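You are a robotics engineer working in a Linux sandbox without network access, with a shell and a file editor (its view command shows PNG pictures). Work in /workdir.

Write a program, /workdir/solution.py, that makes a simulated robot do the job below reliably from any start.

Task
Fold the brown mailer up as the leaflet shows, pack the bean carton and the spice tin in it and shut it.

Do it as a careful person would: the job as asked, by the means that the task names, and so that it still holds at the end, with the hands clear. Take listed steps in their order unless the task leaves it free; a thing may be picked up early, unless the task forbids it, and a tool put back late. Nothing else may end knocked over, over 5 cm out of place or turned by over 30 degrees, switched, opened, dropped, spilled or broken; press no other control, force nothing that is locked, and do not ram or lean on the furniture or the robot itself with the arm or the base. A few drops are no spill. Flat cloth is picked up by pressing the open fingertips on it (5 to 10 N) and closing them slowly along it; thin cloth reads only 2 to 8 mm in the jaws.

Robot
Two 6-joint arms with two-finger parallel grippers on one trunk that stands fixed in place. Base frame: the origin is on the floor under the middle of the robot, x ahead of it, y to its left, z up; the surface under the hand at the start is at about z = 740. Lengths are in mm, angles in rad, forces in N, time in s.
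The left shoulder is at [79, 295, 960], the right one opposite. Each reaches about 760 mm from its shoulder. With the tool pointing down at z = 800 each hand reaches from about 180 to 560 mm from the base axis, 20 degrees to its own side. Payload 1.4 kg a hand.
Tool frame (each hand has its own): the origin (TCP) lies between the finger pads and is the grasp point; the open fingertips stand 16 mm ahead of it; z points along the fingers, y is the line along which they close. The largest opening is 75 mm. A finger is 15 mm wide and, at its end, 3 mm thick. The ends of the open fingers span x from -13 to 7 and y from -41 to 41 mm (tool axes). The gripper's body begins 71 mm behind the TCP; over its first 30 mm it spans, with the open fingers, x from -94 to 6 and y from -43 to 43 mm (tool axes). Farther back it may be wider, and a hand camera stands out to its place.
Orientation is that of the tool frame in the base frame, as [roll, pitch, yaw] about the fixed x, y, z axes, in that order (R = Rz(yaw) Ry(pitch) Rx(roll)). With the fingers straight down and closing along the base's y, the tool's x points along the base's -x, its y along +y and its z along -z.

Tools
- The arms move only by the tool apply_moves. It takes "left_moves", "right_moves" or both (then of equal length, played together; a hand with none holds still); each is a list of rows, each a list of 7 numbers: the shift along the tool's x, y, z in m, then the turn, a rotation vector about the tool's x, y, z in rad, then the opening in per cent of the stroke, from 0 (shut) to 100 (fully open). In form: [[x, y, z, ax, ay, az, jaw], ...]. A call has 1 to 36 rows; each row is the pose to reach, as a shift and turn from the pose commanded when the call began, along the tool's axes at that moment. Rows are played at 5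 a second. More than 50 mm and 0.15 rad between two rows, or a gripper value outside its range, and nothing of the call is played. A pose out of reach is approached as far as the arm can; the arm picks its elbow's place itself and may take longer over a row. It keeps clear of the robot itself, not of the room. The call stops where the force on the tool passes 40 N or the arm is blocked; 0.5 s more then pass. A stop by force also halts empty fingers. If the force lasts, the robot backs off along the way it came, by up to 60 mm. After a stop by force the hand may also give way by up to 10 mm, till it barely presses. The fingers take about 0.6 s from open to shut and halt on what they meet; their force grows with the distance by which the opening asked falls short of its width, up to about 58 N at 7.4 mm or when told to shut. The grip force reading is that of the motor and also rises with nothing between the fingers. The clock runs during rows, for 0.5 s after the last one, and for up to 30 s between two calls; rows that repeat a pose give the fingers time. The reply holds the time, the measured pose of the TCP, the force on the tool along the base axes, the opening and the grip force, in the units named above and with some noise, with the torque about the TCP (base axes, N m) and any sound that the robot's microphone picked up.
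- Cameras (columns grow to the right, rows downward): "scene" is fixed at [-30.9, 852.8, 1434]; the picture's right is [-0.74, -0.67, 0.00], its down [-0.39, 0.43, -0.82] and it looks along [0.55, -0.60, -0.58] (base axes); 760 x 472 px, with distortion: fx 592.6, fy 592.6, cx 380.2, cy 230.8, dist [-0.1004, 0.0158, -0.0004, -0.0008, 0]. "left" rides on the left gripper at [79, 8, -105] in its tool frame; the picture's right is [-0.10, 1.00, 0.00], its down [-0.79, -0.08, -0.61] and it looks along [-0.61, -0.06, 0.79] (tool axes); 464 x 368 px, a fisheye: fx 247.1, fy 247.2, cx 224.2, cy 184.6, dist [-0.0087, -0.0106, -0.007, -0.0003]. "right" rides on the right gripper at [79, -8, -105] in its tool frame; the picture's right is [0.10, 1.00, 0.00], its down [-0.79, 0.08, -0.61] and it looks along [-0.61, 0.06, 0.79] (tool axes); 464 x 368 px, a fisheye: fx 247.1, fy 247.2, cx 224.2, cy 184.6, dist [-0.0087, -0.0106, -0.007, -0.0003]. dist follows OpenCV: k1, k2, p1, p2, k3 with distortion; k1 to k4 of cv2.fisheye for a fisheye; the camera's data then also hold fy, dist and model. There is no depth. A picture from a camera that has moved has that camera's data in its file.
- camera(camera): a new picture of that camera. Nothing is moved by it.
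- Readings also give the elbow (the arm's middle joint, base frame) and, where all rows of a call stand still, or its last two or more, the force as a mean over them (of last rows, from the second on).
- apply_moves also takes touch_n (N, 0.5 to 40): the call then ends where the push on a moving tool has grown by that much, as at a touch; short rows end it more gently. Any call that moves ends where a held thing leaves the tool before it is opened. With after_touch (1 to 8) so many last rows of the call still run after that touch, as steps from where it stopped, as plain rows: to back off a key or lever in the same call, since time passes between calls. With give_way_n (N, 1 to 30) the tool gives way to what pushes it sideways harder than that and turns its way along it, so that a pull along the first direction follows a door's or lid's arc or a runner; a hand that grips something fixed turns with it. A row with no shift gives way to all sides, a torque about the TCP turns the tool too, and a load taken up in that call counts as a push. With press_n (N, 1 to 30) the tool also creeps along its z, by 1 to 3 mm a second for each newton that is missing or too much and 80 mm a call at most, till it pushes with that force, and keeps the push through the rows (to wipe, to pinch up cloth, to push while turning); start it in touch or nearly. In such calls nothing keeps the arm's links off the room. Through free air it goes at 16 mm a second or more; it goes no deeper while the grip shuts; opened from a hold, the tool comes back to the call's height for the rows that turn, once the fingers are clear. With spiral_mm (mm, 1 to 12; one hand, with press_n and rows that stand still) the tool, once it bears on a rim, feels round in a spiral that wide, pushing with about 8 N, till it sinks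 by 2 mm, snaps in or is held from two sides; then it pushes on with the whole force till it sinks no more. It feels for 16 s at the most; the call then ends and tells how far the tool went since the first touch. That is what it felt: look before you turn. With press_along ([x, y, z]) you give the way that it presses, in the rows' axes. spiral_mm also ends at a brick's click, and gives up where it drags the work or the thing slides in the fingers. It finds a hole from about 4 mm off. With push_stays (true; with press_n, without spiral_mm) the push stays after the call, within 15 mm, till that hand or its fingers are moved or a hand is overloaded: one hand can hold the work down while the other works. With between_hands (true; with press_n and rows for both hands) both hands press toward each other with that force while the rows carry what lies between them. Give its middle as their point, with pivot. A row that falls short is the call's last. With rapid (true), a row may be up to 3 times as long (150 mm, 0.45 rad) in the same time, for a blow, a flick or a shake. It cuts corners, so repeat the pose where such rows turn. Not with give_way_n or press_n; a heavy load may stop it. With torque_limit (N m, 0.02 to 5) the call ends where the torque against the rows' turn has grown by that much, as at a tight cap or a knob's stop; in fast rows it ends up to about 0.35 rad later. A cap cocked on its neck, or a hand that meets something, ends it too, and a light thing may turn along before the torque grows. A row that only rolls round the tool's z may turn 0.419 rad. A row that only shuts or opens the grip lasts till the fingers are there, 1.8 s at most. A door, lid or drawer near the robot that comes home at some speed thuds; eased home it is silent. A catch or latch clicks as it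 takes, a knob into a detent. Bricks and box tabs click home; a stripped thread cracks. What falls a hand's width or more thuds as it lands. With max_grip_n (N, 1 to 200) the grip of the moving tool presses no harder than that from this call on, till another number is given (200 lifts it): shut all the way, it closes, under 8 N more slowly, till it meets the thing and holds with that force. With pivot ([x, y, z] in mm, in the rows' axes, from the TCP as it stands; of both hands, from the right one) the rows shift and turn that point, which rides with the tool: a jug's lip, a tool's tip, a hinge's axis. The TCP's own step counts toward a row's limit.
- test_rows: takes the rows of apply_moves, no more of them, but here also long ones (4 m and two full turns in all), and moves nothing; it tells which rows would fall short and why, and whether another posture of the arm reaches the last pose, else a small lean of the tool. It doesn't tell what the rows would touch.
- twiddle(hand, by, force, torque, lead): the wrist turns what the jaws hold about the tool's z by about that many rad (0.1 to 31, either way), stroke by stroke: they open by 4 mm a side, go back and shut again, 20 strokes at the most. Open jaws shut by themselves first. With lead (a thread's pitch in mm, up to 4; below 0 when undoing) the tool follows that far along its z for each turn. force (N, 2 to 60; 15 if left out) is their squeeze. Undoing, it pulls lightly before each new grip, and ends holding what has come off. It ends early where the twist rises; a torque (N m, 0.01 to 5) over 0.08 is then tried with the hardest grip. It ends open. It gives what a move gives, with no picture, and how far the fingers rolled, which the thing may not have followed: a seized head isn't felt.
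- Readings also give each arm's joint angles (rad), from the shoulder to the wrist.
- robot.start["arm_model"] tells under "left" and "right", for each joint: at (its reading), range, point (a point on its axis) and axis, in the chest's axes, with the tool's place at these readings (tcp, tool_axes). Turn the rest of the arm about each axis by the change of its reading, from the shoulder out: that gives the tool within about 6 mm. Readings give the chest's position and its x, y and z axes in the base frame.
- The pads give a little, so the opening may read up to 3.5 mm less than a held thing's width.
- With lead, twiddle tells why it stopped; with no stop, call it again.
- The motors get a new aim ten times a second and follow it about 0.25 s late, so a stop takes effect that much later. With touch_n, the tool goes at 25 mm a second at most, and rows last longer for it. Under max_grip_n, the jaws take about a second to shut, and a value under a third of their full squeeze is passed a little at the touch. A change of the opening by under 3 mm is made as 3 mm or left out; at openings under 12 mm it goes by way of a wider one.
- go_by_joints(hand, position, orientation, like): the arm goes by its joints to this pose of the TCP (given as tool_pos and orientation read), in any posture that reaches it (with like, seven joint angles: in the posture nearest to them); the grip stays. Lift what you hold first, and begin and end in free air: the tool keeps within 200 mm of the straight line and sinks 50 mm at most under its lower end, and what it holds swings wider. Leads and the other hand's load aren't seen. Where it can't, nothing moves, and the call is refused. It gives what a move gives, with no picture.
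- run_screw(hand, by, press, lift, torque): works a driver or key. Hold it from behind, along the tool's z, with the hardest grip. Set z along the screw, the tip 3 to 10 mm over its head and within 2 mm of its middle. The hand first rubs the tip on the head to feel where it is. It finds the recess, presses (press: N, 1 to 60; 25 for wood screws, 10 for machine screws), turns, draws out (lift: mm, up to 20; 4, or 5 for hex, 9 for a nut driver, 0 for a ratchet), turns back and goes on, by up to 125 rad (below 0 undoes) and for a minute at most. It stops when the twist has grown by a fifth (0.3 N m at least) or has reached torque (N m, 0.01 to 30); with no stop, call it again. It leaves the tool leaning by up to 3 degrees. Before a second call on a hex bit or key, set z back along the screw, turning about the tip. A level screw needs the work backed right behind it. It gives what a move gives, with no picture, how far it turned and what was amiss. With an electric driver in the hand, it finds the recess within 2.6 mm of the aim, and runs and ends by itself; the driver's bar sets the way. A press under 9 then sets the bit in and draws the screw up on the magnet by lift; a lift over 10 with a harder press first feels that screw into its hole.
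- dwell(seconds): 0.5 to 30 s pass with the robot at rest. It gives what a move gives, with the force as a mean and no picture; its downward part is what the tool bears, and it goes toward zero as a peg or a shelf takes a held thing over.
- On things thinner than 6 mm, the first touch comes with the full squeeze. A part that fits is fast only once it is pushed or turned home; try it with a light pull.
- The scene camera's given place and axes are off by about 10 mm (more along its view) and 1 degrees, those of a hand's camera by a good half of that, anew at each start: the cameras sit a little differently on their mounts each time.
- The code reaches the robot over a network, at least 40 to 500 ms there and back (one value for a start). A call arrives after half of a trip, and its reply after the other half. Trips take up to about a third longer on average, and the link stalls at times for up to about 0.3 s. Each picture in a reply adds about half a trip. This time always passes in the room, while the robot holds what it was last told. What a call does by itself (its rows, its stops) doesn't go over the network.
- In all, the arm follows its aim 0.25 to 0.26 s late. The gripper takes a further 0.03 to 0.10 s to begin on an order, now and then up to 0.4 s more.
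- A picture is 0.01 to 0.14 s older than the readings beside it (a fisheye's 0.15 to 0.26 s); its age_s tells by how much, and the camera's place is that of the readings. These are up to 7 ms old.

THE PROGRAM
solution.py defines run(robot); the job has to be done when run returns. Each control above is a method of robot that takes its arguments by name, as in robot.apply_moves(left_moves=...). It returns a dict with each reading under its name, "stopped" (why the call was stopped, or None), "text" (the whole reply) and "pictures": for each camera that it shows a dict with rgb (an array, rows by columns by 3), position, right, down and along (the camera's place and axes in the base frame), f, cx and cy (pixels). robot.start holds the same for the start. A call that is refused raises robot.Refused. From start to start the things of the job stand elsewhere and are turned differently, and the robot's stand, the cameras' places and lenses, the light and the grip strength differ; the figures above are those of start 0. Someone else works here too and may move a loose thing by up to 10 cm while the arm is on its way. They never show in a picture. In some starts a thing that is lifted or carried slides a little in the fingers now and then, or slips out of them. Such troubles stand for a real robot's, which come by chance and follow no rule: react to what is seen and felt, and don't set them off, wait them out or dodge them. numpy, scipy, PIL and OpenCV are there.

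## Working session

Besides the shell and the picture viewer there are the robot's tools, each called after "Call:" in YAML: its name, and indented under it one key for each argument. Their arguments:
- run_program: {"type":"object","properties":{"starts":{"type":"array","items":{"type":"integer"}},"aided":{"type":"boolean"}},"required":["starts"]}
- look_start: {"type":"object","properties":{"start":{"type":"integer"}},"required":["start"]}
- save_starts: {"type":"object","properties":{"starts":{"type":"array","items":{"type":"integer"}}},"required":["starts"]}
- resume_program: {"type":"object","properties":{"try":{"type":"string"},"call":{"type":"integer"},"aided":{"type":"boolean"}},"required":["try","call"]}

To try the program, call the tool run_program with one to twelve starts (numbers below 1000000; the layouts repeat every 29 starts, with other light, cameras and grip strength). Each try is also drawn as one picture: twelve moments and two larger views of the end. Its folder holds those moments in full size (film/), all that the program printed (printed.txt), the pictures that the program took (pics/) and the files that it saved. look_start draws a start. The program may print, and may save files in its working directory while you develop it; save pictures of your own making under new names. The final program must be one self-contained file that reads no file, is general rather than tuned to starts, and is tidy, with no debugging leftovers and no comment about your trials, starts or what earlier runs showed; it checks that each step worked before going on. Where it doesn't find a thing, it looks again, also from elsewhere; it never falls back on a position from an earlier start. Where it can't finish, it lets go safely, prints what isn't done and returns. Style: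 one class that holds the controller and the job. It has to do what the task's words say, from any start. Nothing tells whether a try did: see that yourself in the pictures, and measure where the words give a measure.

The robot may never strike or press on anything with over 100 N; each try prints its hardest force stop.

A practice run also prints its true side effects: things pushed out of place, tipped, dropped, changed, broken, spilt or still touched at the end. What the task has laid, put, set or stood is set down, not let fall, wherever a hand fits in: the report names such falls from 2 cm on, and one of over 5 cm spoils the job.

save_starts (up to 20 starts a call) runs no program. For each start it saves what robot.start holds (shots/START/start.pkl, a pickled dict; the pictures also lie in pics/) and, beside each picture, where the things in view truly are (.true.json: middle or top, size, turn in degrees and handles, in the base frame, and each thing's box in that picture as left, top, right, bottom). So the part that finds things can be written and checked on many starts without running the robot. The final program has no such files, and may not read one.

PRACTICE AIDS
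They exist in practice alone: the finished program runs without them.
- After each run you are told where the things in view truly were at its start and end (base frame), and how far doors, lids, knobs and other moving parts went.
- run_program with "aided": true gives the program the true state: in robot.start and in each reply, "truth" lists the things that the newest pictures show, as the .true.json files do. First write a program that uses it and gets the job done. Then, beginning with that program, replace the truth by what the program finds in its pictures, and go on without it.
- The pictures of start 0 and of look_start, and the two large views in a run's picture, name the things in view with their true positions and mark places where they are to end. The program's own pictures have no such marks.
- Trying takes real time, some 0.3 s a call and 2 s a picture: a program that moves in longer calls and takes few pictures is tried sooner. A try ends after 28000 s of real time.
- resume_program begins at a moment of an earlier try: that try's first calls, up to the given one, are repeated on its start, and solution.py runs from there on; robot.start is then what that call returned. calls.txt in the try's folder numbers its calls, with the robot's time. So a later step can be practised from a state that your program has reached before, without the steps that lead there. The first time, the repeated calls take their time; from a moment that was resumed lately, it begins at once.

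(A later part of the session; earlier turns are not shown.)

```bash
cd /workdir; cat src/30_motion.py
```

```text
class Packer:
    """The controller and the job."""

    def __init__(self, robot):
        self.robot = robot
        self.reply = robot.start
        self.arms = {hand: self.new_arm(hand) for hand in HANDS}
        self.box = BENCH
        self.folds = dict.fromkeys(HINGES, 0.0)
        self.places = {}
        self.table = self.top = self.area = self.edge = None
        self.room = np.full(PLAN.shape[:2], 99.0)
        self.tabs, self.packed = Counter(), set()
        self.pinned, self.tries = None, Counter()
        self.assign('right')

    # ---- Arms

    def new_arm(self, hand):
        model, chest = self.reply['arm_model'][hand], vec(*self.reply['chest position'])
        read, picture = self.read_pose(hand), self.reply['pictures'][hand]
        arm = SimpleNamespace(
            zero=np.array(model['at'])[JOINTS], limits=np.array(model['range'])[JOINTS],
            points=np.array(model['point'])[JOINTS] + chest,
            axes=np.array([unit(model['axis'][joint]) for joint in JOINTS]),
            tool=pose(orthonormal(np.transpose(model['tool_axes'])), model['tcp'] + chest),
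            mount=inv(read) @ camera_pose(picture), grey=np.zeros(3),
            lens=vec(picture['f'], picture['cx'], picture['cy'], *picture['dist']),
            bias=np.zeros(6), offset=np.zeros(3), shift=np.zeros(3), drift=np.zeros(6), told=read)
        arm.q = arm.pull = self.read_joints(hand)
        arm.way = Way(read[:3, :3], apply(read, TIP), np.zeros(3), STROKE)
        return arm

    def read_pose(self, hand):
        axes = Rotation.from_euler('xyz', self.reply[hand + '_orientation']).as_matrix()
        return pose(axes, self.reply[hand + '_tool_pos'])

    def read_joints(self, hand):
        return np.array(self.reply[hand + '_joint angles'])[JOINTS]

    def read_force(self, hand):
        return np.array(self.reply.get(hand + '_mean force', self.reply[hand + '_wrist_force']))

    def read_gap(self, hand):
        return self.reply[hand + '_finger_gap']

    def tool_pose(self, hand):
        """Where the tool truly is, as far as is known."""
        arm = self.arms[hand]
        return pose(origin=arm.shift) @ forward(arm, self.read_joints(hand) + arm.bias)

    def call(self, control, **arguments):
        self.reply = getattr(self.robot, control)(**arguments)
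        self.tabs[self.mirror[0]] += self.reply['text'].count('click')
        return self.reply

    def picture(self, camera):
        return self.robot.camera(camera=camera)['pictures'][camera]

    def reaches(self, hand, way, margin=.2):
        """Whether the hand gets to the way well within its joints' ranges and off the trunk."""
        arm = self.arms[hand]
        if ((WRIST[:, :3] - TIP) @ way.axes[0] + way.tip[0] - WRIST[:, 3]).min() < TRUNK:
            return False
        way = shifted(way, 12 * unit(way.tip - arm.points[1]))
        q = inverse(arm, way)
        return (q is not None and np.abs(arm.limits.T - q).min() > margin
                and norm(way_at(arm, q).axes - way.axes) < .01)

    def command(self, arm, way):
        """The pose to ask of the soft joints so that the tips get to the way with its force."""
        q = inverse(arm, way, arm.q)
        if q is None:
            raise Snag('a pose is out of reach')
        wrench = np.r_[way.force, np.cross(way.axes @ TIP, way.force)]
        pull = q + jacobian(*chain(arm, q)).T @ wrench / 1000 / STIFFNESS
        arm.drift = np.clip(arm.drift + (pull - arm.pull) / (.4 * FRICTION), -1, 1)
        arm.q, arm.pull, arm.way = q, pull, way
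        return forward(arm, pull - arm.bias + SAG + FRICTION * arm.drift)

    def settle(self, hand):
        """Take the place where the hand has got to as its aim."""
        arm = self.arms[hand]
        arm.q = arm.pull = self.read_joints(hand) + arm.bias
        arm.way = shifted(way_at(arm, arm.q), -arm.shift)._replace(gap=arm.way.gap)

    def legs(self, ways):
        """Per leg of the ways, each moving hand's aim; a pin answers the working hand's push."""
        last = {hand: self.arms[hand].way for hand in HANDS}
        for index in range(max(map(len, ways.values()))):
            leg = {}
            for hand, path in ways.items():
                way = path[min(index, len(path) - 1)]
                leg[hand] = way._replace(tip=way.tip - self.arms[hand].shift,
                                         gap=last[hand].gap if way.gap is None else way.gap)
            if self.pinned and self.helper not in ways:
                answer = leg[self.worker].force * [-.6, -.6, 0] - self.pinned * UP
                leg[self.helper] = last[self.helper]._replace(force=answer)
            last.update(leg)
            yield leg

    def play(self, ways, step=30, hold=0, **options):
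        """Move the hands through their ways together, by at most step a row."""
        rows = []
        for leg in self.legs(ways):
            starts = {hand: self.arms[hand].way for hand in leg}
            count = max(max(norm(b.tip - a.tip) / step, norm(unspin(a.axes.T @ b.axes)) / .13,
                            norm(b.force - a.force) / 5, .5)
                        for a, b in zip(starts.values(), leg.values()))
            for share in np.linspace(0, 1, int(np.ceil(count - .01)) + 1)[1:]:
                row = {}
                for hand in leg:
                    way = blend(starts[hand], leg[hand], share)
                    row[hand] = self.command(self.arms[hand], way), way.gap
                rows += self.bridge(rows[-1] if rows else None, row)
        rows += rows[-1:] * hold
        for _ in range(12):
            rows = self.bridge(None, rows[0]) + rows[1:]
            rows = rows[self.send(rows[:36], options):]
            if not rows:
                return
        raise Snag('a pose is out of reach')

    def bridge(self, before, row):
        """The row, after as many rows as the controller needs between it and the one before."""
        starts = {hand: before[hand][0] if before else self.arms[hand].told for hand in row}
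        steps = {hand: untwist(inv(starts[hand]) @ row[hand][0]) for hand in row}
        count = 1 + int(max(max(norm(s[:3]) / 48, norm(s[3:]) / .145) for s in steps.values()))
        return [{hand: (starts[hand] @ twist(steps[hand] * index / count), row[hand][1])
                 for hand in row} for index in range(1, count + 1)]

    def send(self, rows, options):
        """Play rows of poses and gaps; gives how many were played."""
        poses = {hand: [self.arms[hand].told] + [row[hand][0] for row in rows] for hand in rows[0]}
        reply = self.call('apply_moves', **options, **{
            hand + '_moves': [[*untwist(inv(poses[hand][0]) @ row[hand][0]) / np.repeat([1000, 1], 3),
                               np.clip(100 * row[hand][1] / STROKE, 0, 100)] for row in rows]
            for hand in poses})
        if reply['stopped']:
            for hand in HANDS:
                self.arms[hand].told = self.read_pose(hand)
            slipped = re.search(r'row (\d+).*held thing left', reply['text'])
            if not slipped:
                raise Snag(reply['stopped'])
            return max(1, int(slipped[1]))
        count, lacks = len(rows), dict.fromkeys(poses, 0)
        for hand, row, mm, rad in re.findall(SHORTFALL, reply['text']):
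            count, lacks[hand] = int(row), float(mm) + 200 * float(rad)
        for hand in poses:
            before, step = poses[hand][count - 1], untwist(inv(poses[hand][count - 1]) @ poses[hand][count])
            share = 1 - lacks[hand] / (norm(step[:3]) + 200 * norm(step[3:]) + 1e-6)
            self.arms[hand].told = before @ twist(max(0, share) * step)
        if count == len(rows) and max(lacks.values()) > 20:
            raise Snag('a pose is out of reach')
        return count

    def surfaces(self):
        """Points all over the mailer and the items, as they are known to stand."""
        points = [apply(self.box, placed(FACES, list(panel_frames(self.folds).values())))]
        return np.concatenate(points + [apply(place, block(item).points)
                                        for item, place in self.places.items() if place is not None])

    def clearance(self, hand, load):
        """A function that tells how near the arm comes to anything at given joint angles."""
        arm, other = self.arms[hand], self.arms[HANDS[hand == 'left']]
        others, sizes = balls(other, other.q, other.way.gap)
        things = KDTree(self.surfaces())

        def at(q):
            middles, radii = balls(arm, q, arm.way.gap)
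            radii[-1] += load
            gaps = np.minimum(things.query(middles)[0], (cdist(middles, others) - sizes).min(1))
            x, _, z = middles[6:].T
            near = [z - TABLE, np.hypot(np.maximum(x - 157, 0), np.maximum(z - 1000, 0)),
                    lookup(self.room, cells(middles[6:]), 99) + np.maximum(z - TABLE - 300, 30)]
            gaps[6:] = np.min([gaps[6:], *near], 0)
            return (gaps - radii).min()

        return at

    def find_path(self, hand, way, load):
        """Joint angles that lead to the way, the shortest of the paths that keep best clear."""
        arm, clearance = self.arms[hand], self.clearance(hand, load)
        nodes = [arm.q, inverse(arm, shifted(way, -arm.shift))]
        if nodes[1] is None:
            raise Snag('a pose is out of reach')
        tried = {}
        while True:
            lengths = cdist(nodes * LEVERS, nodes * LEVERS) + 1
            for edge, cost in tried.items():
                lengths[edge] = lengths[edge[::-1]] = lengths[edge] + cost
            before = shortest_path(lengths, indices=1, return_predecessors=True)[1]
            edges = [(0, before[0])]
            while edges[-1][1] != 1:
                edges.append((edges[-1][1], before[edges[-1][1]]))
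            fresh = [edge for edge in edges if edge not in tried]
            for a, b in fresh:
                steps = np.linspace(nodes[a], nodes[b], 2 + int(lengths[a, b] / 20))
                cramps = [max(0, 22 - clearance(q)) ** 2 for q in steps]
                tried[a, b] = tried[b, a] = np.mean(cramps) * lengths[a, b] / 8
            if len(nodes) == 2 and tried[0, 1] > 30:
                nodes += self.detours(arm, nodes)
            elif not fresh:
                return np.concatenate([
                    np.linspace(nodes[a], nodes[b], 2 + int(norm((nodes[a] - nodes[b]) * LEVERS) / 32))[1:]
                    for a, b in edges])

    def detours(self, arm, ends):
        """Joint angles with the hand drawn back, up or to its own side from both ends of a move."""
        nodes, side = [], vec(0, np.sign(arm.points[0, 1]), 0)
        for q in (*ends, np.mean(ends, 0)):
            way = way_at(arm, q)
            nodes += [inverse(arm, shifted(way, up * UP - back * way.axes[:, 2] + out * side), q)
                      for back, up, out in DETOURS]
            nodes += [np.clip(q - rise * vec(0, .3, .3, -.3, 0, 0), *(arm.limits + (.15, -.15)).T)
                      for rise in (1, 2)]
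        return [q for q in nodes if q is not None]

    def jump(self, hand, way, load=0):
        """Go to a way through free air, with a load that reaches this far round the fingertips."""
        arm = self.arms[hand]
        gap = arm.way.gap if way.gap is None else min(way.gap, arm.way.gap)
        path = [way_at(arm, q)._replace(gap=gap) for q in self.find_path(hand, way, load)]
        self.play({hand: path + [way]}, step=45)

    def withdraw(self):
        """Ease off, let go and draw the hands back along their fingers, the working one first."""
        for hand in (self.worker, self.helper):
            self.settle(hand)
            arm, gap = self.arms[hand], self.read_gap(hand)
            way = shifted(arm.way, arm.shift)._replace(gap=min(STROKE, gap + 26) if gap > 1.5 else 0)
            with suppress(Snag):
                self.play({hand: [way]}, hold=2, max_grip_n=200)
                for distance in (50, 80, 110)[:1 if way.tip[2] > TABLE + 90 else 3]:
                    self.play({hand: [shifted(way, distance * (.3 * UP - way.axes[:, 2]))]}, step=20)
            self.pinned = None
        for hand in HANDS:
            self.settle(hand)

    # ---- Moves in the mailer's frame

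    def assign(self, worker, side=1):
        """Name the working hand; with side -1 all ways are mirrored to the mailer's left."""
        self.worker, self.helper = worker, HANDS[worker == 'left']
        self.mirror = vec(side, 1, 1)

    def way(self, axes, tip, force=(0, 0, 0), gap=None):
        frame = self.box[:3, :3] * self.mirror
        return Way(frame @ axes * self.mirror[[1, 0, 2]], apply(self.box, tip * self.mirror),
                   frame @ force, gap)

    def work(self, *ways, **options):
        self.play({self.worker: ways}, **options)

    def help(self, *ways, **options):
        self.play({self.helper: ways}, **options)

    def let_go(self, gap):
        """Open the working hand where it is."""
        arm = self.arms[self.worker]
        self.work(shifted(arm.way, arm.shift)._replace(gap=gap), hold=2, max_grip_n=200)

    def tip(self, hand):
        return apply(inv(self.box) @ self.tool_pose(hand), TIP) * self.mirror

    def land(self, hand, way):
        """Lower the fingertips onto the surface on which the way lies, and learn their height."""
        self.play({hand: [way._replace(tip=way.tip + 7 * UP)]})
        for depth in range(-3, 16, 2):
            self.play({hand: [way._replace(tip=way.tip - depth * UP)]}, step=3, hold=1)
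            height = apply(self.tool_pose(hand), TIP)[2] - way.tip[2]
            push = self.read_force(hand)[2]
            if push > 9 or (push > 4.5 and height + depth > 2.5):
                self.arms[hand].shift = self.arms[hand].shift - (height + .07 * push) * UP
                return
        self.arms[hand].shift = np.zeros(3)
        raise Snag('the fingers have met no surface')

    def bear_down(self, hand, way, push):
        """Press the fingertips on a surface; gives the force to ask for that push."""
        arm = self.arms[hand]
        self.land(hand, way)
        self.settle(hand)
        anchor = arm.way._replace(tip=arm.way.tip + arm.shift)
        self.play({hand: [anchor._replace(force=-.6 * push * UP)]}, hold=1)
        asked = push * np.clip(.6 * push / max(self.read_force(hand)[2], 1), .5, 1.5)
        self.play({hand: [anchor._replace(force=-asked * UP)]}, hold=1)
        return asked

    def pin(self, axes, x, y, push=20):
        """Hold the mailer's floor down with the helping hand while the other one works."""
        self.jump(self.helper, self.way(axes, (x, y, 50), gap=0))
        self.pinned = self.bear_down(self.helper, self.way(axes, (x, y, 3)), push)

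    def let_up(self, hand, height=25):
        arm = self.arms[hand]
        eased = arm.way._replace(tip=arm.way.tip + arm.shift, force=np.zeros(3))
        self.play({hand: [eased, eased._replace(tip=eased.tip + height * UP)]})

    def unpin(self, height=25):
        self.pinned = None
        self.let_up(self.helper, height)
```

```bash
cd /workdir; cat src/50_job.py
```

```text
    # ---- Moving the blank

    def slide(self, goal, push=13):
        """Drag the blank toward the goal under two fingertips, which go farther as they slip on it."""
        beyond = nudged(goal, *.17 * (goal - self.box)[:2, 3], .17 * wrap(yaw_of(goal) - yaw_of(self.box)))
        end, ways = self.plan_slide(self.route(self.box, beyond, MAILER.points))
        for hand in HANDS:
            first = ways[hand][0]
            self.jump(hand, shifted(first, 50 * UP))
            self.land(hand, first)
            self.play({hand: [first._replace(force=-push * UP)]})
            ways[hand] = [b._replace(force=push * (.45 * (b.tip - a.tip) / max(norm(b.tip - a.tip), 2) - UP))
                          for a, b in zip(ways[hand], ways[hand][1:])]
        for first in range(0, len(ways['left']), 4):
            self.play({hand: ways[hand][first:first + 4] for hand in HANDS}, step=8, hold=1)
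            for hand in HANDS:
                height = apply(self.tool_pose(hand), TIP)[2] - TABLE - 3 + .07 * push
                self.arms[hand].shift = self.arms[hand].shift - np.clip(height, -1.5, 1.5) * UP
        self.box = nudged(end, *.2 * (self.box - end)[:2, 3], .2 * wrap(yaw_of(self.box) - yaw_of(end)))
        for hand in HANDS:
            self.let_up(hand, 60)

    # ---- Folding

    def pry(self, axes, edge, inward, hinge, push, lift, upto, follow=0):
        """Raise a panel that lies flat by the friction of a fingertip pushed against its edge."""
        edge, inward, hinge = vec(*edge, 0), vec(*inward, 0), vec(*hinge, 0)
        before = edge - 10 * inward
        self.jump(self.worker, self.way(axes, before + 25 * UP, gap=0))
        self.land(self.worker, self.way(axes, before))
        height = 2
        for inset in (-10, -4, 3, 5):
            self.work(self.way(axes, edge + inset * inward + height * UP), step=5, hold=1)
            height += .7 * (1.3 - self.tip(self.worker)[2])
        self.work(*[self.way(axes, edge + 3 * inward - UP, share * push * inward - 3 * UP)
                    for share in (0, 0, .33, .67, 1)], hold=1)
        ways = []
        for angle in range(0, upto + 1, 2):
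            swing = hinged(hinge, np.cross(UP, inward), angle)
            point = apply(swing, edge + .5 * UP)
            force = swing[:3, :3] @ (push * inward + lift * min(1, angle / 18) * UP)
            turned = spin(follow * unspin(swing[:3, :3])) @ axes
            ways.append(self.way(turned, point + 3 * inward, force))
        self.work(*ways)
        self.work(self.way(turned, point - 8 * inward + 5 * UP),
                  self.way(turned, before + (point[2] + 5) * UP), step=20)

    def on_wall(self, end, angle, reach=58, depth=None, force=1):
        """A way with the fingertips at the outer face of the back (end 1) or the front wall."""
        c, s = cos_sin(angle)
        outward, inward = vec(0, end * c, s), vec(0, -end * s, c)
        depth = np.interp(angle, [70, 130], [4.5, 2]) if depth is None else depth
        tip = vec(28 * (end < 0), end * 61.7, 1.5) + reach * outward - depth * inward
        if end > 0:
            axes = across(np.interp(angle, [12, 25, 50, 70, 136, 155], [62, 66, 66, 58, 44, 28]),
                          np.interp(angle, [65, 110], [22, 12]))
        else:
            axes = across(np.interp(angle, [60, 136], [-55, -46]), 15)
        load = np.interp(angle, [105, 132, 144], [300, 500, 900] if end > 0 else [300, 300, 650])
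        drag = np.interp(angle, [128, OVER, 152], [0, .45, .15]) * (end > 0)
        return self.way(axes, np.maximum(tip, (-np.inf, -np.inf, 2)),
                        force * load / reach * (inward - drag * outward), 0)

    def wall_angle(self, end):
        """The angle of a wall, as told by the fingertips that press on it."""
        _, y, z = self.tip(self.worker) - vec(0, end * 61.7, 1.5)
        return np.degrees(np.arctan2(z, end * y) - np.arcsin(2 / np.hypot(y, z)))

    def raise_wall(self, end):
        """Get behind a wall that stands off the table, and push it well past upright."""
        rest = self.folds[WALLS[end]]
        start = min(70, rest)
        behind = self.on_wall(end, max(0, start - 12), 95, 12, 0)
        self.jump(self.worker, shifted(behind, 25 * UP * (end < 0)))
        self.work(behind, self.on_wall(end, start, 58, 14, 0), step=15)
        for angles in np.array_split(np.linspace(start, OVER, 16), 4):
            self.work(*[self.on_wall(end, a, force=np.interp(a, [rest, 125], [.2, 1])) for a in angles],
                      hold=1)

    def crease_wall(self, end, target=153):
        """Press a raised wall down to the target, so that it will spring back to upright."""
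        angle = OVER
        for _ in range(8):
            short = target - self.wall_angle(end)
            if short < 1.5 or norm(self.read_force(self.worker)) > 26:
                break
            angles = angle + np.linspace(0, min(5, short + 1), 4)[1:]
            self.work(*[self.on_wall(end, a) for a in angles], hold=1)
            angle = angles[-1]
        self.folds[WALLS[end]] = min(86, .647 * (self.wall_angle(end) - 18))
        self.work(self.on_wall(end, OVER), step=6)

    def release_wall(self, end):
        easing = [self.on_wall(end, a, force=np.interp(a, [90, 150], [0, .8])) for a in range(130, 80, -10)]
        self.work(*easing, self.on_wall(end, 70, 70, 25, 0))

    def get_under_lid(self):
        """Lead the fingers in under the lid, slanted as far as the wrist's range asks."""
        for tilt in (22, 28, 34, 40):
            ways = [self.way(across(lean, tilt), (0, y, z), gap=0) for lean, y, z in UNDER_LID]
            if all(self.reaches(self.worker, way, .05) for way in ways):
                break
        self.jump(self.worker, ways[0])
        self.work(*ways, step=15)

    def bend_front(self, target):
        """From under the lid, tip the floor up, so that the pinned front wall takes a set."""
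        def lifting(angle, force=0):
            swing = hinged(vec(0, -61.6, 1.5), (1, 0, 0), angle)
            return self.way(across(62, 22), apply(swing, (0, 116, -2)), force * swing[:3, 2])

        for angles in np.array_split(np.arange(5, target + 1, 5), 4):
            self.work(*[lifting(a, 2) for a in angles], hold=1)
        self.work(*[lifting(a) for a in range(target, 4, -10)])

    def carry(self, goal):
        """Slide the half-folded mailer to the goal by its front wall."""
        c, s = cos_sin(self.folds['front'])
        grip = vec(25, -61.6 - 42 * c, 42 * s)
        axes = across(0, next((tilt for tilt in (15, 22, 29) if self.reaches(
            self.worker, self.way(across(0, tilt), grip + 70 * UP), .1)), 36))
        self.jump(self.worker, self.way(axes, grip + 70 * UP, gap=36))
        self.work(self.way(axes, grip), hold=1)
        self.work(self.way(axes, grip, gap=0), hold=3, max_grip_n=20)
        self.settle(self.worker)
        arm = self.arms[self.worker]
        held = inv(self.box) @ pose(arm.way.axes, arm.way.tip + arm.shift + 3 * UP)
        points = placed(MAILER, list(panel_frames(self.folds).values()))
        poses = [frame @ held for frame in self.route(self.box, goal, points)]
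        ways = [Way(frame[:3, :3], frame[:3, 3], np.zeros(3), 0) for frame in poses]
        self.work(*ways, hold=2)
        self.box = goal
        self.work(ways[-1]._replace(tip=ways[-1].tip - 3 * UP, gap=36), hold=3, max_grip_n=200)
        self.let_up(self.worker, 70)

    def fold_ear(self, end, target):
        """Sweep the front (end -1) or the back ear in and past square, just above its lower edge."""
        axes = aim(135, 47) @ rz(106) if end > 0 else aim(160, 52) @ rz(76)
        rise = 44 * cos_sin(min(90, self.folds[WALLS[end]] - 5))[0]

        def behind(angle):
            c, s = cos_sin(angle)
            return self.way(axes, (100 + 44 * c + 5 * s, end * (64 - 44 * s + 6 * c),
                                   16 + rise * (s if c < 0 else 1)))

        self.jump(self.worker, self.way(axes, (195, end * 114, 45), gap=0))
        self.work(*[self.way(axes, (x, end * 114, 15 + rise)) for x in (180, 128)])
        self.work(*[behind(a) for a in [*range(-50, target, 20), target]], step=12, hold=1)
        self.work(behind(110), self.way(axes, (130, end * 10, 25)), self.way(axes, (205, end * 10, 70)))

    def draw_upright(self, end):
        """Pull a long wall in by its ear, so that the ear does not stand out over the side wall."""
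        def on_ear(angle, gap, push=0, back=0):
            swing = hinged(vec(0, end * 61.7, 1.5), (end, 0, 0), angle - 90)
            axes = swing[:3, :3] @ along(0, 46 if end > 0 else 22)
            tip = apply(swing, (100, 28 if end > 0 else -22, 33)) - back * axes[:, 2]
            return self.way(axes, tip, push * vec(0, -.6 * end, -.8), gap)

        rest = np.clip(self.folds[WALLS[end]], 55, 88)
        self.jump(self.worker, on_ear(rest, 36, back=70))
        self.work(on_ear(rest, 36), hold=1)
        self.work(on_ear(rest, 0), hold=4, max_grip_n=25)
        self.work(on_ear(92, 0, 8), step=3, hold=2)
        self.work(on_ear(88, 0))
        self.let_go(36)
        self.work(on_ear(88, 36, back=70))

    def roll_side(self):
        """Raise a side wall, roll its inner wall over the ears and pinch the two together."""
        def finger(x, z, lean, force=(0, 0, 0), gap=0):
            return self.way(along(lean, 25), vec(x, -8, z) + ry(lean) @ (gap / 2, 0, 0), force, gap)

        def on_outer(angle):
            c, s = cos_sin(angle)
            reach, depth = np.interp(angle, [30, 70], [118, 110]), np.interp(angle, [20, 45], [12, 3])
            return finger(103.3 + reach * c + depth * s, max(3, 1.5 + reach * s - depth * c), 58,
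                          2.2 * vec(-s, 0, c), np.interp(angle, [45, 90], [0, 58]))

        def on_inner(angle):
            c, s = cos_sin(angle)
            x, z = 103.3 - 42 * s + 3 * c, 69.5 + 42 * c + 3 * s
            return finger(x, z, min(58, np.degrees(np.arctan2(z - 55, 111 - x))),
                          np.interp(angle, [70, 110], [5, 3]) * vec(-c * (c > 0), 0, -s),
                          min(58, np.hypot(z - 55, 111 - x)))

        side = self.mirror[0]
        if self.folds['ridge', side] + self.folds['inner', side] > 60:
            self.jump(self.worker, finger(180, 75, 56, gap=58))
            self.work(finger(111, 87, 56, gap=58), *map(on_inner, (40, 55, 70)), step=12)
        else:
            under = np.clip(self.height(('inner', side)) - 13, 4, 9)
            self.jump(self.worker, finger(262, 30, 45))
            self.work(finger(262, under + 2, 58), finger(222, under, 58), step=15)
            self.work(*map(on_outer, range(10, 91, 10)), step=15)
            self.work(*map(on_inner, range(10, 71, 15)), step=12)
        self.work(*map(on_inner, range(80, 111, 10)), step=12)
        for x, z, gap in ((64, 46, 46), (68, 40, 43), (72, 32, 40), (76, 24, 36)):
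            self.work(finger(x, z, 0, -3 * UP, gap), step=8, hold=1)
            if self.read_force(self.worker)[2] > 11:
                break
        self.work(finger(x, z, 0, gap=gap)._replace(gap=0), hold=4, max_grip_n=25)
        self.work(self.way(along(0, 25), (100, -8, z)), hold=2)
        if self.read_gap(self.worker) > 33:
            raise Snag('the inner wall has caught on the ears')

    def press_ridge(self, side, gap, limit):
        """From astride a rolled wall, press on its top with the palm, up to the limit or a click."""
        axes, y, z, clicks = along(0, 46), 28, 21, self.tabs[side]
        self.let_go(max(12, self.read_gap(self.worker)) + 5)
        self.work(self.way(axes, (100, y, 27)), step=8)
        closing = [*np.arange(self.read_gap(self.worker) - 3.5, 13, -3.5), gap]
        self.work(*[self.way(axes, (100, y, 24), gap=narrower) for narrower in closing],
                  hold=5, max_grip_n=200 if gap else 14)
        for _ in range(14):
            _, drag, push = self.box[:3, :3].T @ self.read_force(self.worker)
            if push > limit or self.tabs[side] > clicks:
                break
            if self.read_gap(self.worker) < gap - .8:
                self.let_go(15)
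                self.work(self.way(axes, (100, y, z), gap=gap), hold=4)
            y, z = y + np.clip(.6 * drag, -5, 2) * (push > 6), z - np.interp(push, [6, 30], [3.5, 1.5])
            self.work(self.way(axes, (100, y, z)), step=3, hold=1)
        self.work(self.way(axes, (100, y, min(z + 8, 22))), self.way(axes, (100, 28, 22)), step=5)

    def press_tabs(self, side):
        """Press the tabs into their slots; one that rests on its slot's rim needs a squeeze as well."""
        self.pinned = 13
        for gap, limit in ((10, 27), (0, 29), (10, 33), (0, 33)):
            if not self.tabs[side]:
                self.press_ridge(side, gap, limit)
        self.press_ridge(side, 10, 26)
        self.let_go(36)
        self.work(self.way(along(0, 25), (100, -8, 110)))
```

```bash
cd /workdir; for d in runs/174_* runs/176_*; do echo -n "$(basename $d) "; grep -h "\] end" $d/trace.txt | tail -1 | grep -o -e "innerL=[0-9]*" -e "topL=[0-9]*" -e "innerR=[0-9]*" -e "topR=[0-9]*" -e "lid=[0-9]*"| tr '\n' ' '; echo -n " clicks: "; grep -h "heard" $d/trace.txt | tr -d '\n' | sed 's/heard: //g; s/  */ /g' | cut -c1-200; echo; done; cat dev/harness.py | head -120
```

```text
174_start198 innerR=87 topR=93 lid=2 topL=88 innerL=92  clicks:  [523] ['click, click'] [616] ['click, click', 'stopped in row 5 (right hand): the held thing left the tool; the commanded pose is now the measured one']

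174_start199 topR=90 innerR=90 lid=91 topL=88 innerL=91  clicks:  [479] ['click, click'] [612] ['click, click']

174_start200 innerR=91 topR=89 lid=91 topL=88 innerL=91  clicks:  [531] ['click, click'] [665] ['click, click']

174_start201 topL=87 innerL=93 innerR=87 topR=93 lid=91  clicks:  [620] ['click, click'] [717] ['click, click']

174_start202 topR=90 innerR=89 lid=91 innerL=92 topL=87  clicks:  [519] ['click, click'] [616] ['click, click', 'stopped in row 5 (right hand): the held thing left the tool; the commanded pose is now the measured one']

174_start203 topR=90 innerR=90 lid=91 topL=89 innerL=91  clicks:  [513] ['click, click'] [609] ['click, click']

174_start204 topL=90 innerL=89 lid=91 topR=88 innerR=92  clicks:  [536] ['click, click'] [645] ['click, click']

174_start205 topR=93 innerR=87 topL=88 lid=91 innerL=92  clicks:  [527] ['click, click'] [622] ['click, click', 'stopped in row 4 (right hand): the held thing left the tool; the commanded pose is now the measured one']

174_start206 topL=88 innerL=91 topR=89 innerR=90 lid=91  clicks:  [526] ['click, click'] [636] ['click, click']

174_start207 topL=90 lid=91 topR=91 innerR=89 innerL=90  clicks:  [509] ['click, click'] [604] ['click, click', 'stopped in row 3 (right hand): the held thing left the tool; the commanded pose is now the measured one']

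174_start209 topL=88 topR=88 innerR=91 innerL=91 lid=91  clicks:  [514] ['click, click'] [630] ['click, click']

174_start210 lid=91 topL=88 innerL=92 topR=90 innerR=89  clicks:  [483] ['click, click'] [578] ['click, click']

176_start212 topR=91 innerR=89 lid=91 topL=88 innerL=91  clicks:  [560] ['click, click'] [691] ['click, click']

176_start213 innerL=92 topL=87 innerR=97 lid=91 topR=83  clicks:  [549] ['click, click'] [649] ['click, click']

176_start214 topR=88 innerR=92 lid=91 innerL=91 topL=88  clicks:  [513] ['click, click'] [626] ['click, click']

176_start215 topL=87 innerL=92 lid=91 innerR=90 topR=90  clicks:  [517] ['click, click'] [613] ['click, click', 'stopped in row 5 (right hand): the held thing left the tool; the commanded pose is now the measured one']

176_start216 innerR=90 topR=90 lid=91 topL=89 innerL=90  clicks:  [566] ['click, click'] [686] ['click, click']

176_start217 topR=90 innerR=89 innerL=91 lid=91 topL=88  clicks:  [513] ['click, click'] [611] ['click, click'] [737] ['thud', 'stopped in row 5 (left hand): the held thing left the tool; the commanded pose is now the measured one']

176_start219 lid=91 topL=88 innerL=92 topR=90 innerR=89  clicks:  [610] ['click, click'] [707] ['click, click']

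176_start220 innerR=90 topR=89 lid=91 innerL=91 topL=88  clicks:  [510] ['click, click'] [625] ['click, click']

176_start221 topR=89 innerR=90 innerL=91 topL=88 lid=91  clicks:  [519] ['click, click'] [634] ['click, click']

176_start222 topL=88 innerL=92 innerR=90 topR=90 lid=91  clicks:  [596] ['click, click'] [695] ['click, click']

176_start223 topL=88 innerL=91 topR=90 lid=91 innerR=89  clicks:  [474] ['click, click'] [572] ['click, click']

176_start224 innerR=90 topR=89 innerL=91 topL=88 lid=91  clicks:  [560] ['click, click'] [673] ['click, click']

import sys,os,glob,pickle,inspect,copy
sys.path.insert(0,'/workdir/dev')
SRC=''.join(open(f).read()+('' if f.endswith(('30_motion.py',)) or int(os.path.basename(f)[:2])>=30 else '\n\n') for f in sorted(glob.glob('/workdir/src/[0-9]*.py')))
open('sol.py','w').write(SRC)
exec(compile(SRC,'sol.py','exec')); del run
np.set_printoptions(precision=1,suppress=True,linewidth=160)
import lib,cal,box as BX
np.set_printoptions(precision=0,suppress=True,linewidth=160)
NAMES={'front wall':'front','back wall':'back','lid':'lid','tuck flap':'tuck'}
for s_,S_ in (('right',1),('left',-1)):
    for a_,c_ in (('front ear',)*2,('back ear',)*2,('lid wing','wing'),('outer wall','outer'),('wall top','ridge'),('inner wall','inner')): NAMES[s_+' '+a_]=(c_,S_)
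SHORT={k:(k if isinstance(k,str) else {'front ear':'fear','back ear':'bear','ridge':'top'}.get(k[0],k[0])+'RL'[k[1]<0]) for k in HINGES}
def tfolds(truth): return {NAMES[n]:t['now'] for n,t in truth.items() if n in NAMES}
def tbox(truth): t=truth['brown mailer']; return flat_pose(*t['centre'][:2],t['yaw'])
class Dev(Packer):
    aided=True; verbose=False; clear=False
    def __init__(s,robot):
        Packer.__init__(s,robot); s.n=0; s.truth={}; s.boot(); s.note(robot.start)
    def boot(s): s.states={}; s.shots=[]; s.trace=open('trace.txt','w'); s.warned=set()
    def note(s,r):
        for t in r.get('truth',[]) or []: s.truth[t['name'].replace('brown mailer ','')]=t
    def snap(s):
        d={k:v for k,v in s.__dict__.items() if k not in('robot','states','shots','trace','warned','table','room','area','top','rec')}; d['reply']={k:v for k,v in s.reply.items() if k!='pictures'}
        s.states[s.n]=pickle.dumps(d)
    def save(s): s.snap(); s.states['maps']=(s.table,s.room); pickle.dump(s.states,open('states.pkl','wb')); pickle.dump(s.shots,open('shots.pkl','wb')); s.trace.flush()
    def out(s,*a,show=False):
        print(*a,file=s.trace)
        if show or s.verbose: print(*a)
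    def call(s,control,**kw):
        s.n+=1; r=Packer.call(s,control,**kw); s.note(r)
        extra=[l[:130] for l in r['text'].split('\n') if l and not l.startswith(('t:','left_','right_','chest','left joints','right joints','stops so far','hardest press','left picture','right picture','picture'))]
        if extra and control!='camera': s.out('  [%d]'%s.n,extra)
        return r
    def where(s):
        for f in inspect.stack(0)[2:]:
            if f.function not in('play','work','help','jump','land','bear_down','let_up'): return '%s:%d'%(f.function,f.lineno)
    def status(s,tag='',hands=None,show=False):
        o='[%d] %s'%(s.n,tag)
        for h in ([s.worker] if hands is None else hands): o+=' %s(%.0f %.0f %.1f) F(%.0f %.0f %.0f)'%(h[0],*s.tip(h),*(s.box[:3,:3].T@s.read_force(h)*s.mirror))+(' g%.1f/%.0f'%(s.read_gap(h),s.reply[h+'_grip_force']) if s.read_gap(h)>1 else '')
        if 'brown mailer' in s.truth:
            m=s.truth['brown mailer']; b=' | %d %d %d %d%s '%(*m['centre'],m['yaw'],' tilt %s'%m['tilt'] if m['tilt'] else ''); o+=b if show or b!=getattr(s,'lastb',0) else ' | '; s.lastb=b
            f=tfolds(s.truth); old=getattr(s,'shown',{}); o+=' '.join('%s=%.0f'%(SHORT[k],a) for k,a in f.items() if abs(a-old.get(k,0))>(1.5 if not show else -1) and (not show or abs(a)>1))
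            s.shown={k:a if abs(a-old.get(k,0))>1.5 else old.get(k,0) for k,a in f.items()}
        s.out(o,show=show)
    def check(s):
        if not(s.clear and 'brown mailer' in s.truth): return
        ang={SHORT[k]:a for k,a in tfolds(s.truth).items()}; M=tbox(s.truth)
        for h in HANDS:
            for m in BX.check(h,inv(M)@s.tool_pose(h),s.read_gap(h)/.75,ang,M,lim=5,q0=s.read_joints(h)).split(' | '):
                if m and not m.startswith(('tip','fing')) and (h,m) not in s.warned: s.warned.add((h,m)); s.out('     !',h,m)
        g=BX.gap(s.tool_pose('left'),s.tool_pose('right'))
        if -500<g<8: s.out('     ! GAP',g)
    def command(s,arm,way):
        r=Packer.command(s,arm,way); s.rec.append((HANDS[arm is s.arms['right']],arm.q.copy(),way.gap,arm.shift)); return r
    def pathcheck(s,f0,qs,M):
        import coll
        f1=tfolds(s.truth) if s.aided else s.folds; worst={}
        ang={SHORT[k]:a for k,a in f0.items()}; moving={SHORT[k] for k in f0 if abs(f0[k]-f1.get(k,0))>6}
        for n,(p,*_) in BX.PAN.items():
            if p in moving: moving.add(n)
        for i,(h,q,gap,sh) in enumerate(s.rec):
            qs[h]=q; G=inv(M)@pose(origin=sh)@forward(s.arms[h],q)
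            g=coll.gapq(qs['left'],qs['right'])
            if g<12 and g<worst.get('GAP',(99,))[0]: worst['GAP']=(g,apply(G,TIP))
            for m in BX.check(h,G,gap/.75,ang,M,lim=4,q0=q).split(' | '):
                if not m or m.startswith(('tip','fing','UNR')) or m.split()[0].split('-')[-1] in moving: continue
                k,v=m.rsplit(' ',1); k=h[0]+' '+k
                if float(v)<worst.get(k,(999,))[0]: worst[k]=(float(v),apply(G,TIP))
        worst={k:v for k,v in worst.items() if (k,round(v[0])) not in getattr(s,'said',())}; s.said=getattr(s,'said',set())|{(k,round(v[0])) for k,v in worst.items()}
        if worst: s.out('     !',' '.join('%s %.0f@%s'%(k,v,str(p.round()).replace('. ',' ').replace('  ',' ')) for k,(v,p) in worst.items()))
    def play(s,ways,**kw):
        s.snap(); s.rec=[]; f0=dict(tfolds(s.truth) if s.aided else s.folds); qs={h:s.arms[h].q for h in HANDS}
        M=tbox(s.truth) if s.aided else s.box
        try: Packer.play(s,ways,**kw)
        finally:
            if inspect.stack(0)[1].function!='land':
                s.status(s.where(),list(ways))
                if s.clear: s.pathcheck(f0,qs,M)
            s.rec=[]
    def jump(s,*a): s.snap(); s.rec=[]; Packer.jump(s,*a)
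    def land(s,h,w): Packer.land(s,h,w); s.out('   land',h,'%.1f'%s.arms[h].shift[2],s.read_force(h))
    def picture(s,c):
        s.snap(); s.n+=1; r=s.robot.camera(camera=c); s.note(r); p=r['pictures'][c]
        s.shots.append(dict(n=s.n,cam=c,pic=p,truth=copy.deepcopy(s.truth),state=s.states[s.n-1])); return p
    pic=picture
    def tpark(s,name,h,to):
        t=s.truth[name]; c=vec(*t['centre'][:2],743); rad=np.degrees(np.arctan2(c[1]-(300 if h=='left' else -300),c[0]-60))
        R=aim((t['yaw']-rad+90)%180-90+rad,15); W=lambda p,z,g=None: Way(R,vec(p[0],p[1],z),np.zeros(3),g)
        s.jump(h,W(c,800)); s.play({h:[W(c,790,75),W(c,745)]},hold=2); s.play({h:[W(c,745,0)]},hold=3,max_grip_n=12)
        s.play({h:[W(c,790),W(to,790),W(to,750)]},hold=1); s.play({h:[W(to,744)]},step=4,hold=1); s.play({h:[W(to,744,75)]},hold=2,max_grip_n=200); s.play({h:[W(to,830)]})
    def away(s,h): s.jump(h,Way(aim(20 if h=='right' else -20,0),vec(320,300 if h=='left' else -300,880),np.zeros(3),None))
    def peek(s):
        s.box=s.toff@tbox(s.truth); s.folds.update(tfolds(s.truth))
    def calibrate(s,views):
        r=Packer.calibrate(s,views)
        if s.aided: s.toff=s.box@inv(tbox(s.truth))
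        return r
    chop=()
    def cornering(s,lid,tuck,ease=0):
        if sys._getframe(1).f_code.co_name=='lead_tuck' and s.aided: s.out('   lead_tuck: ask %.0f %.0f ease %.1f; seen %.0f %.0f'%(lid,tuck,ease,s.folds['lid'],s.folds['tuck']))
        return Packer.cornering(s,lid,tuck,ease)
    def view_mailer(s,aside=0):
        V=Packer.view_mailer(s,aside); s.shots[-1]['track']=(len(V),s.hinges); return V
    def inspect(s,hinges,aside=0):
        s.hinges=hinges; Packer.inspect(s,hinges,aside)
        if 'brown mailer' in s.truth:
            b=s.toff@tbox(s.truth); t=tfolds(s.truth)
            s.status('track',[]); s.out('   seen off (%.0f %.0f %.1f)'%(*(s.box-b)[:2,3],wrap(yaw_of(s.box)-yaw_of(b))),*['%s %.0f/%.0f'%(SHORT[k],s.folds[k],t[k]) for k in t if k in hinges or abs(s.folds[k]-t[k])>6],*[i.name[-3:] for i in s.packed])
    def work(s,*ways,**kw):
        if sys._getframe(1).f_code.co_name in s.chop and len(ways)>3:
            for i in range(0,len(ways),2): Packer.work(s,*ways[i:i+2],**kw); s.pic('scene')
        else: Packer.work(s,*ways,**kw)
    def attempt(s,act,*a):
        def wrapped(*a):
            try: act(*a)
            except Snag as e:
                import traceback; s.out('SNAG',str(e)[:90],*['%s:%d'%(x.name,x.lineno) for x in traceback.extract_tb(e.__traceback__)[1:] if x.name not in('play','work','help','send','jump')]); raise
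        return Packer.attempt(s,wrapped,*a)
    def steps(s):
        D=Step('',True,None,[]); a,b=s.side_wall_steps(),s.packing_steps()
```

```bash
cd /workdir; grep -l "left hand): the force" runs/1[67]*/printed.txt runs/1[67]*/trace.txt 2>/dev/null; sed -n 640,652p runs/176_start213/calls.txt | cut -c1-700; sed -n 120,200p dev/harness.py; cat mk.sh; cat tmp/fresh.py
```

```text
runs/173_start190/printed.txt
runs/174_start200/printed.txt
runs/176_start213/printed.txt
runs/173_start190/trace.txt
runs/174_start200/trace.txt
runs/176_start213/trace.txt
640 1089.7 s apply_moves
641 1090.8 s apply_moves
642 1092.0 s apply_moves
643 1093.6 s apply_moves
644 1094.8 s apply_moves
645 1096.0 s apply_moves
646 1097.6 s apply_moves
647 1099.0 s apply_moves
648 1100.2 s apply_moves
649 1101.6 s apply_moves
650 1102.6 s apply_moves
651 1103.6 s apply_moves
652 1104.8 s apply_moves
        D=Step('',True,None,[]); a,b=s.side_wall_steps(),s.packing_steps()
        return s.long_wall_steps()+[D]*(7-len(a))+a+[D]*(7-len(b))+b
    def do(s,until=99,most=99,tries=3):
        """run steps till the first one not done has this index"""
        s.marks=[]
        for _ in range(most):
            todo=[(i,x) for i,x in enumerate(s.steps()) if not x.done]
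            if not todo or todo[0][0]>=until: break
            i,st=todo[0]
            if s.tries[st.name]>=TRIES: raise Snag('again and again: '+st.name)
            s.snap(); s.out('== %d %s [%d]'%(i,st.name,s.n)); s.stage=i; s.marks.append('%d:%d'%(i,s.n))
            if not s.advance(st): raise Snag('no inspection')
def resume(robot,run,n):
    st=pickle.load(open(glob.glob('/workdir/runs/%s*/states.pkl'%run)[0],'rb')); s=Dev.__new__(Dev); s.__dict__.update(__import__('compat').loads(st[n],sys.modules[__name__])); s.robot=robot; s.boot(); s.table,s.room=st['maps']; s.area=s.room>-130; s.top=grown(s.table,35); s.rec=[]; s.tabs=Counter(s.__dict__.get('tabs',{})); s.__dict__.setdefault('packed',set()); s.__dict__.setdefault('tries',Counter()); return s
def guard(s,f):
    try: f(s)
    except Snag as e: s.out('SNAG',e,show=True); import traceback; print([(x.name,x.lineno) for x in traceback.extract_tb(e.__traceback__)][3:])
    except Exception as e:
        import traceback; print('CRASH',repr(e)[:200],[(x.name,x.lineno) for x in traceback.extract_tb(e.__traceback__)][2:])
    finally: s.status('end',[],show=True); print(*getattr(s,'marks',[])); s.save()

class Dry(Dev):
    """No robot: moves are only checked."""
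    aided=False; clear=True; robot=SimpleNamespace(Refused=KeyboardInterrupt)
    def attempt(s,act,*a): act(*a); return True
    def call(s,c,**k): s.n+=1; return dict(stopped=None,text='')
    def snap(s): pass
    def status(s,tag='',*a,**k): s.tag=tag
    def out(s,*a,**k): print(s.tag,*a)
    def tool_pose(s,h): a=s.arms[h]; return pose(origin=a.shift)@forward(a,a.q)
    def read_force(s,h): return np.zeros(3)
    def settle(s,h): pass
    def land(s,h,w): s.play({h:[w]})
    def bear_down(s,h,w,p): s.play({h:[w]}); return p
def dry(run,n,box=None,**folds):
    st=pickle.load(open(glob.glob('/workdir/runs/%s*/states.pkl'%run)[0],'rb')); s=Dry.__new__(Dry); s.__dict__.update(__import__('compat').loads(st[n],sys.modules[__name__])); s.tag=''; s.table,s.room=st['maps']; s.rec=[]
    s.folds.update(tfolds(s.truth)); s.box=tbox(s.truth) if box is None else flat_pose(*box)
    for k in HINGES:
        if SHORT[k] in folds: s.folds[k]=folds[SHORT[k]]
    return s
def clearance(s,h,way,skip=('base',),parts_skip=('tip',),**ang):
    """min distance hand-panels, (value,what); None if out of reach"""
    import coll
    q=inverse(s.arms[h],way)
    if q is None: return (-99,'unreach'),None
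    a={SHORT[k]:v for k,v in s.folds.items()}; a.update(ang); G=inv(s.box)@forward(s.arms[h],q); C=coll.centres(h,q)
    parts={k:(apply(G,P),r) for k,(P,r) in BX.handpts((way.gap or 0)/.75).items() if k not in parts_skip}; parts['wrist']=(apply(inv(s.box),C[6:13]),coll.SP[6:13,4]-3)
    o=[((BX.pdist(apply(inv(F),P),BX.PAN[n][3])-r).min(),k+'-'+n) for n,F in BX.panels(a).items() if n not in skip for k,(P,r) in parts.items()]
    o+=[((C[7:,0]-coll.SP[7:,4]).min()-165,'trunk'),(np.degrees(np.abs(s.arms[h].limits.T-q).min())-5,'limit')]
    o+=[((parts[k][0][:,2]-parts[k][1]).min(),k+'-table') for k in ('body','cam','wrist')]
    v=min(o); return (round(v[0]),v[1]),q
def resync(s):
    """take over a try whose commanded poses are not known"""
    s.reply=s.robot.start; s.note(s.robot.start); s.call('dwell',seconds=.5)
    for h in HANDS:
        p=s.read_pose(h); p[2,3]+=15
        s.call('go_by_joints',hand=h,position=list(p[:3,3]),orientation=list(Rotation.from_matrix(p[:3,:3]).as_euler('xyz')),like=list(s.reply[h+'_joint angles']))
        s.arms[h].told=p
    for h in HANDS: s.settle(h)
#!/bin/bash
# usage: mk.sh RUN CALL  -> solution.py from tmp/job.py
cd /workdir
(echo "import sys; sys.path.insert(0,'/workdir/dev')"; echo "from harness import *"; cat tmp/job.py; echo "def run(robot): guard(resume(robot,'$1',$2),job)") > solution.py
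import sys; sys.path.insert(0,'/workdir/dev')
from harness import *
def job(s):
    s.survey(); s.do()
def run(robot): guard(Dev(robot), job)
```

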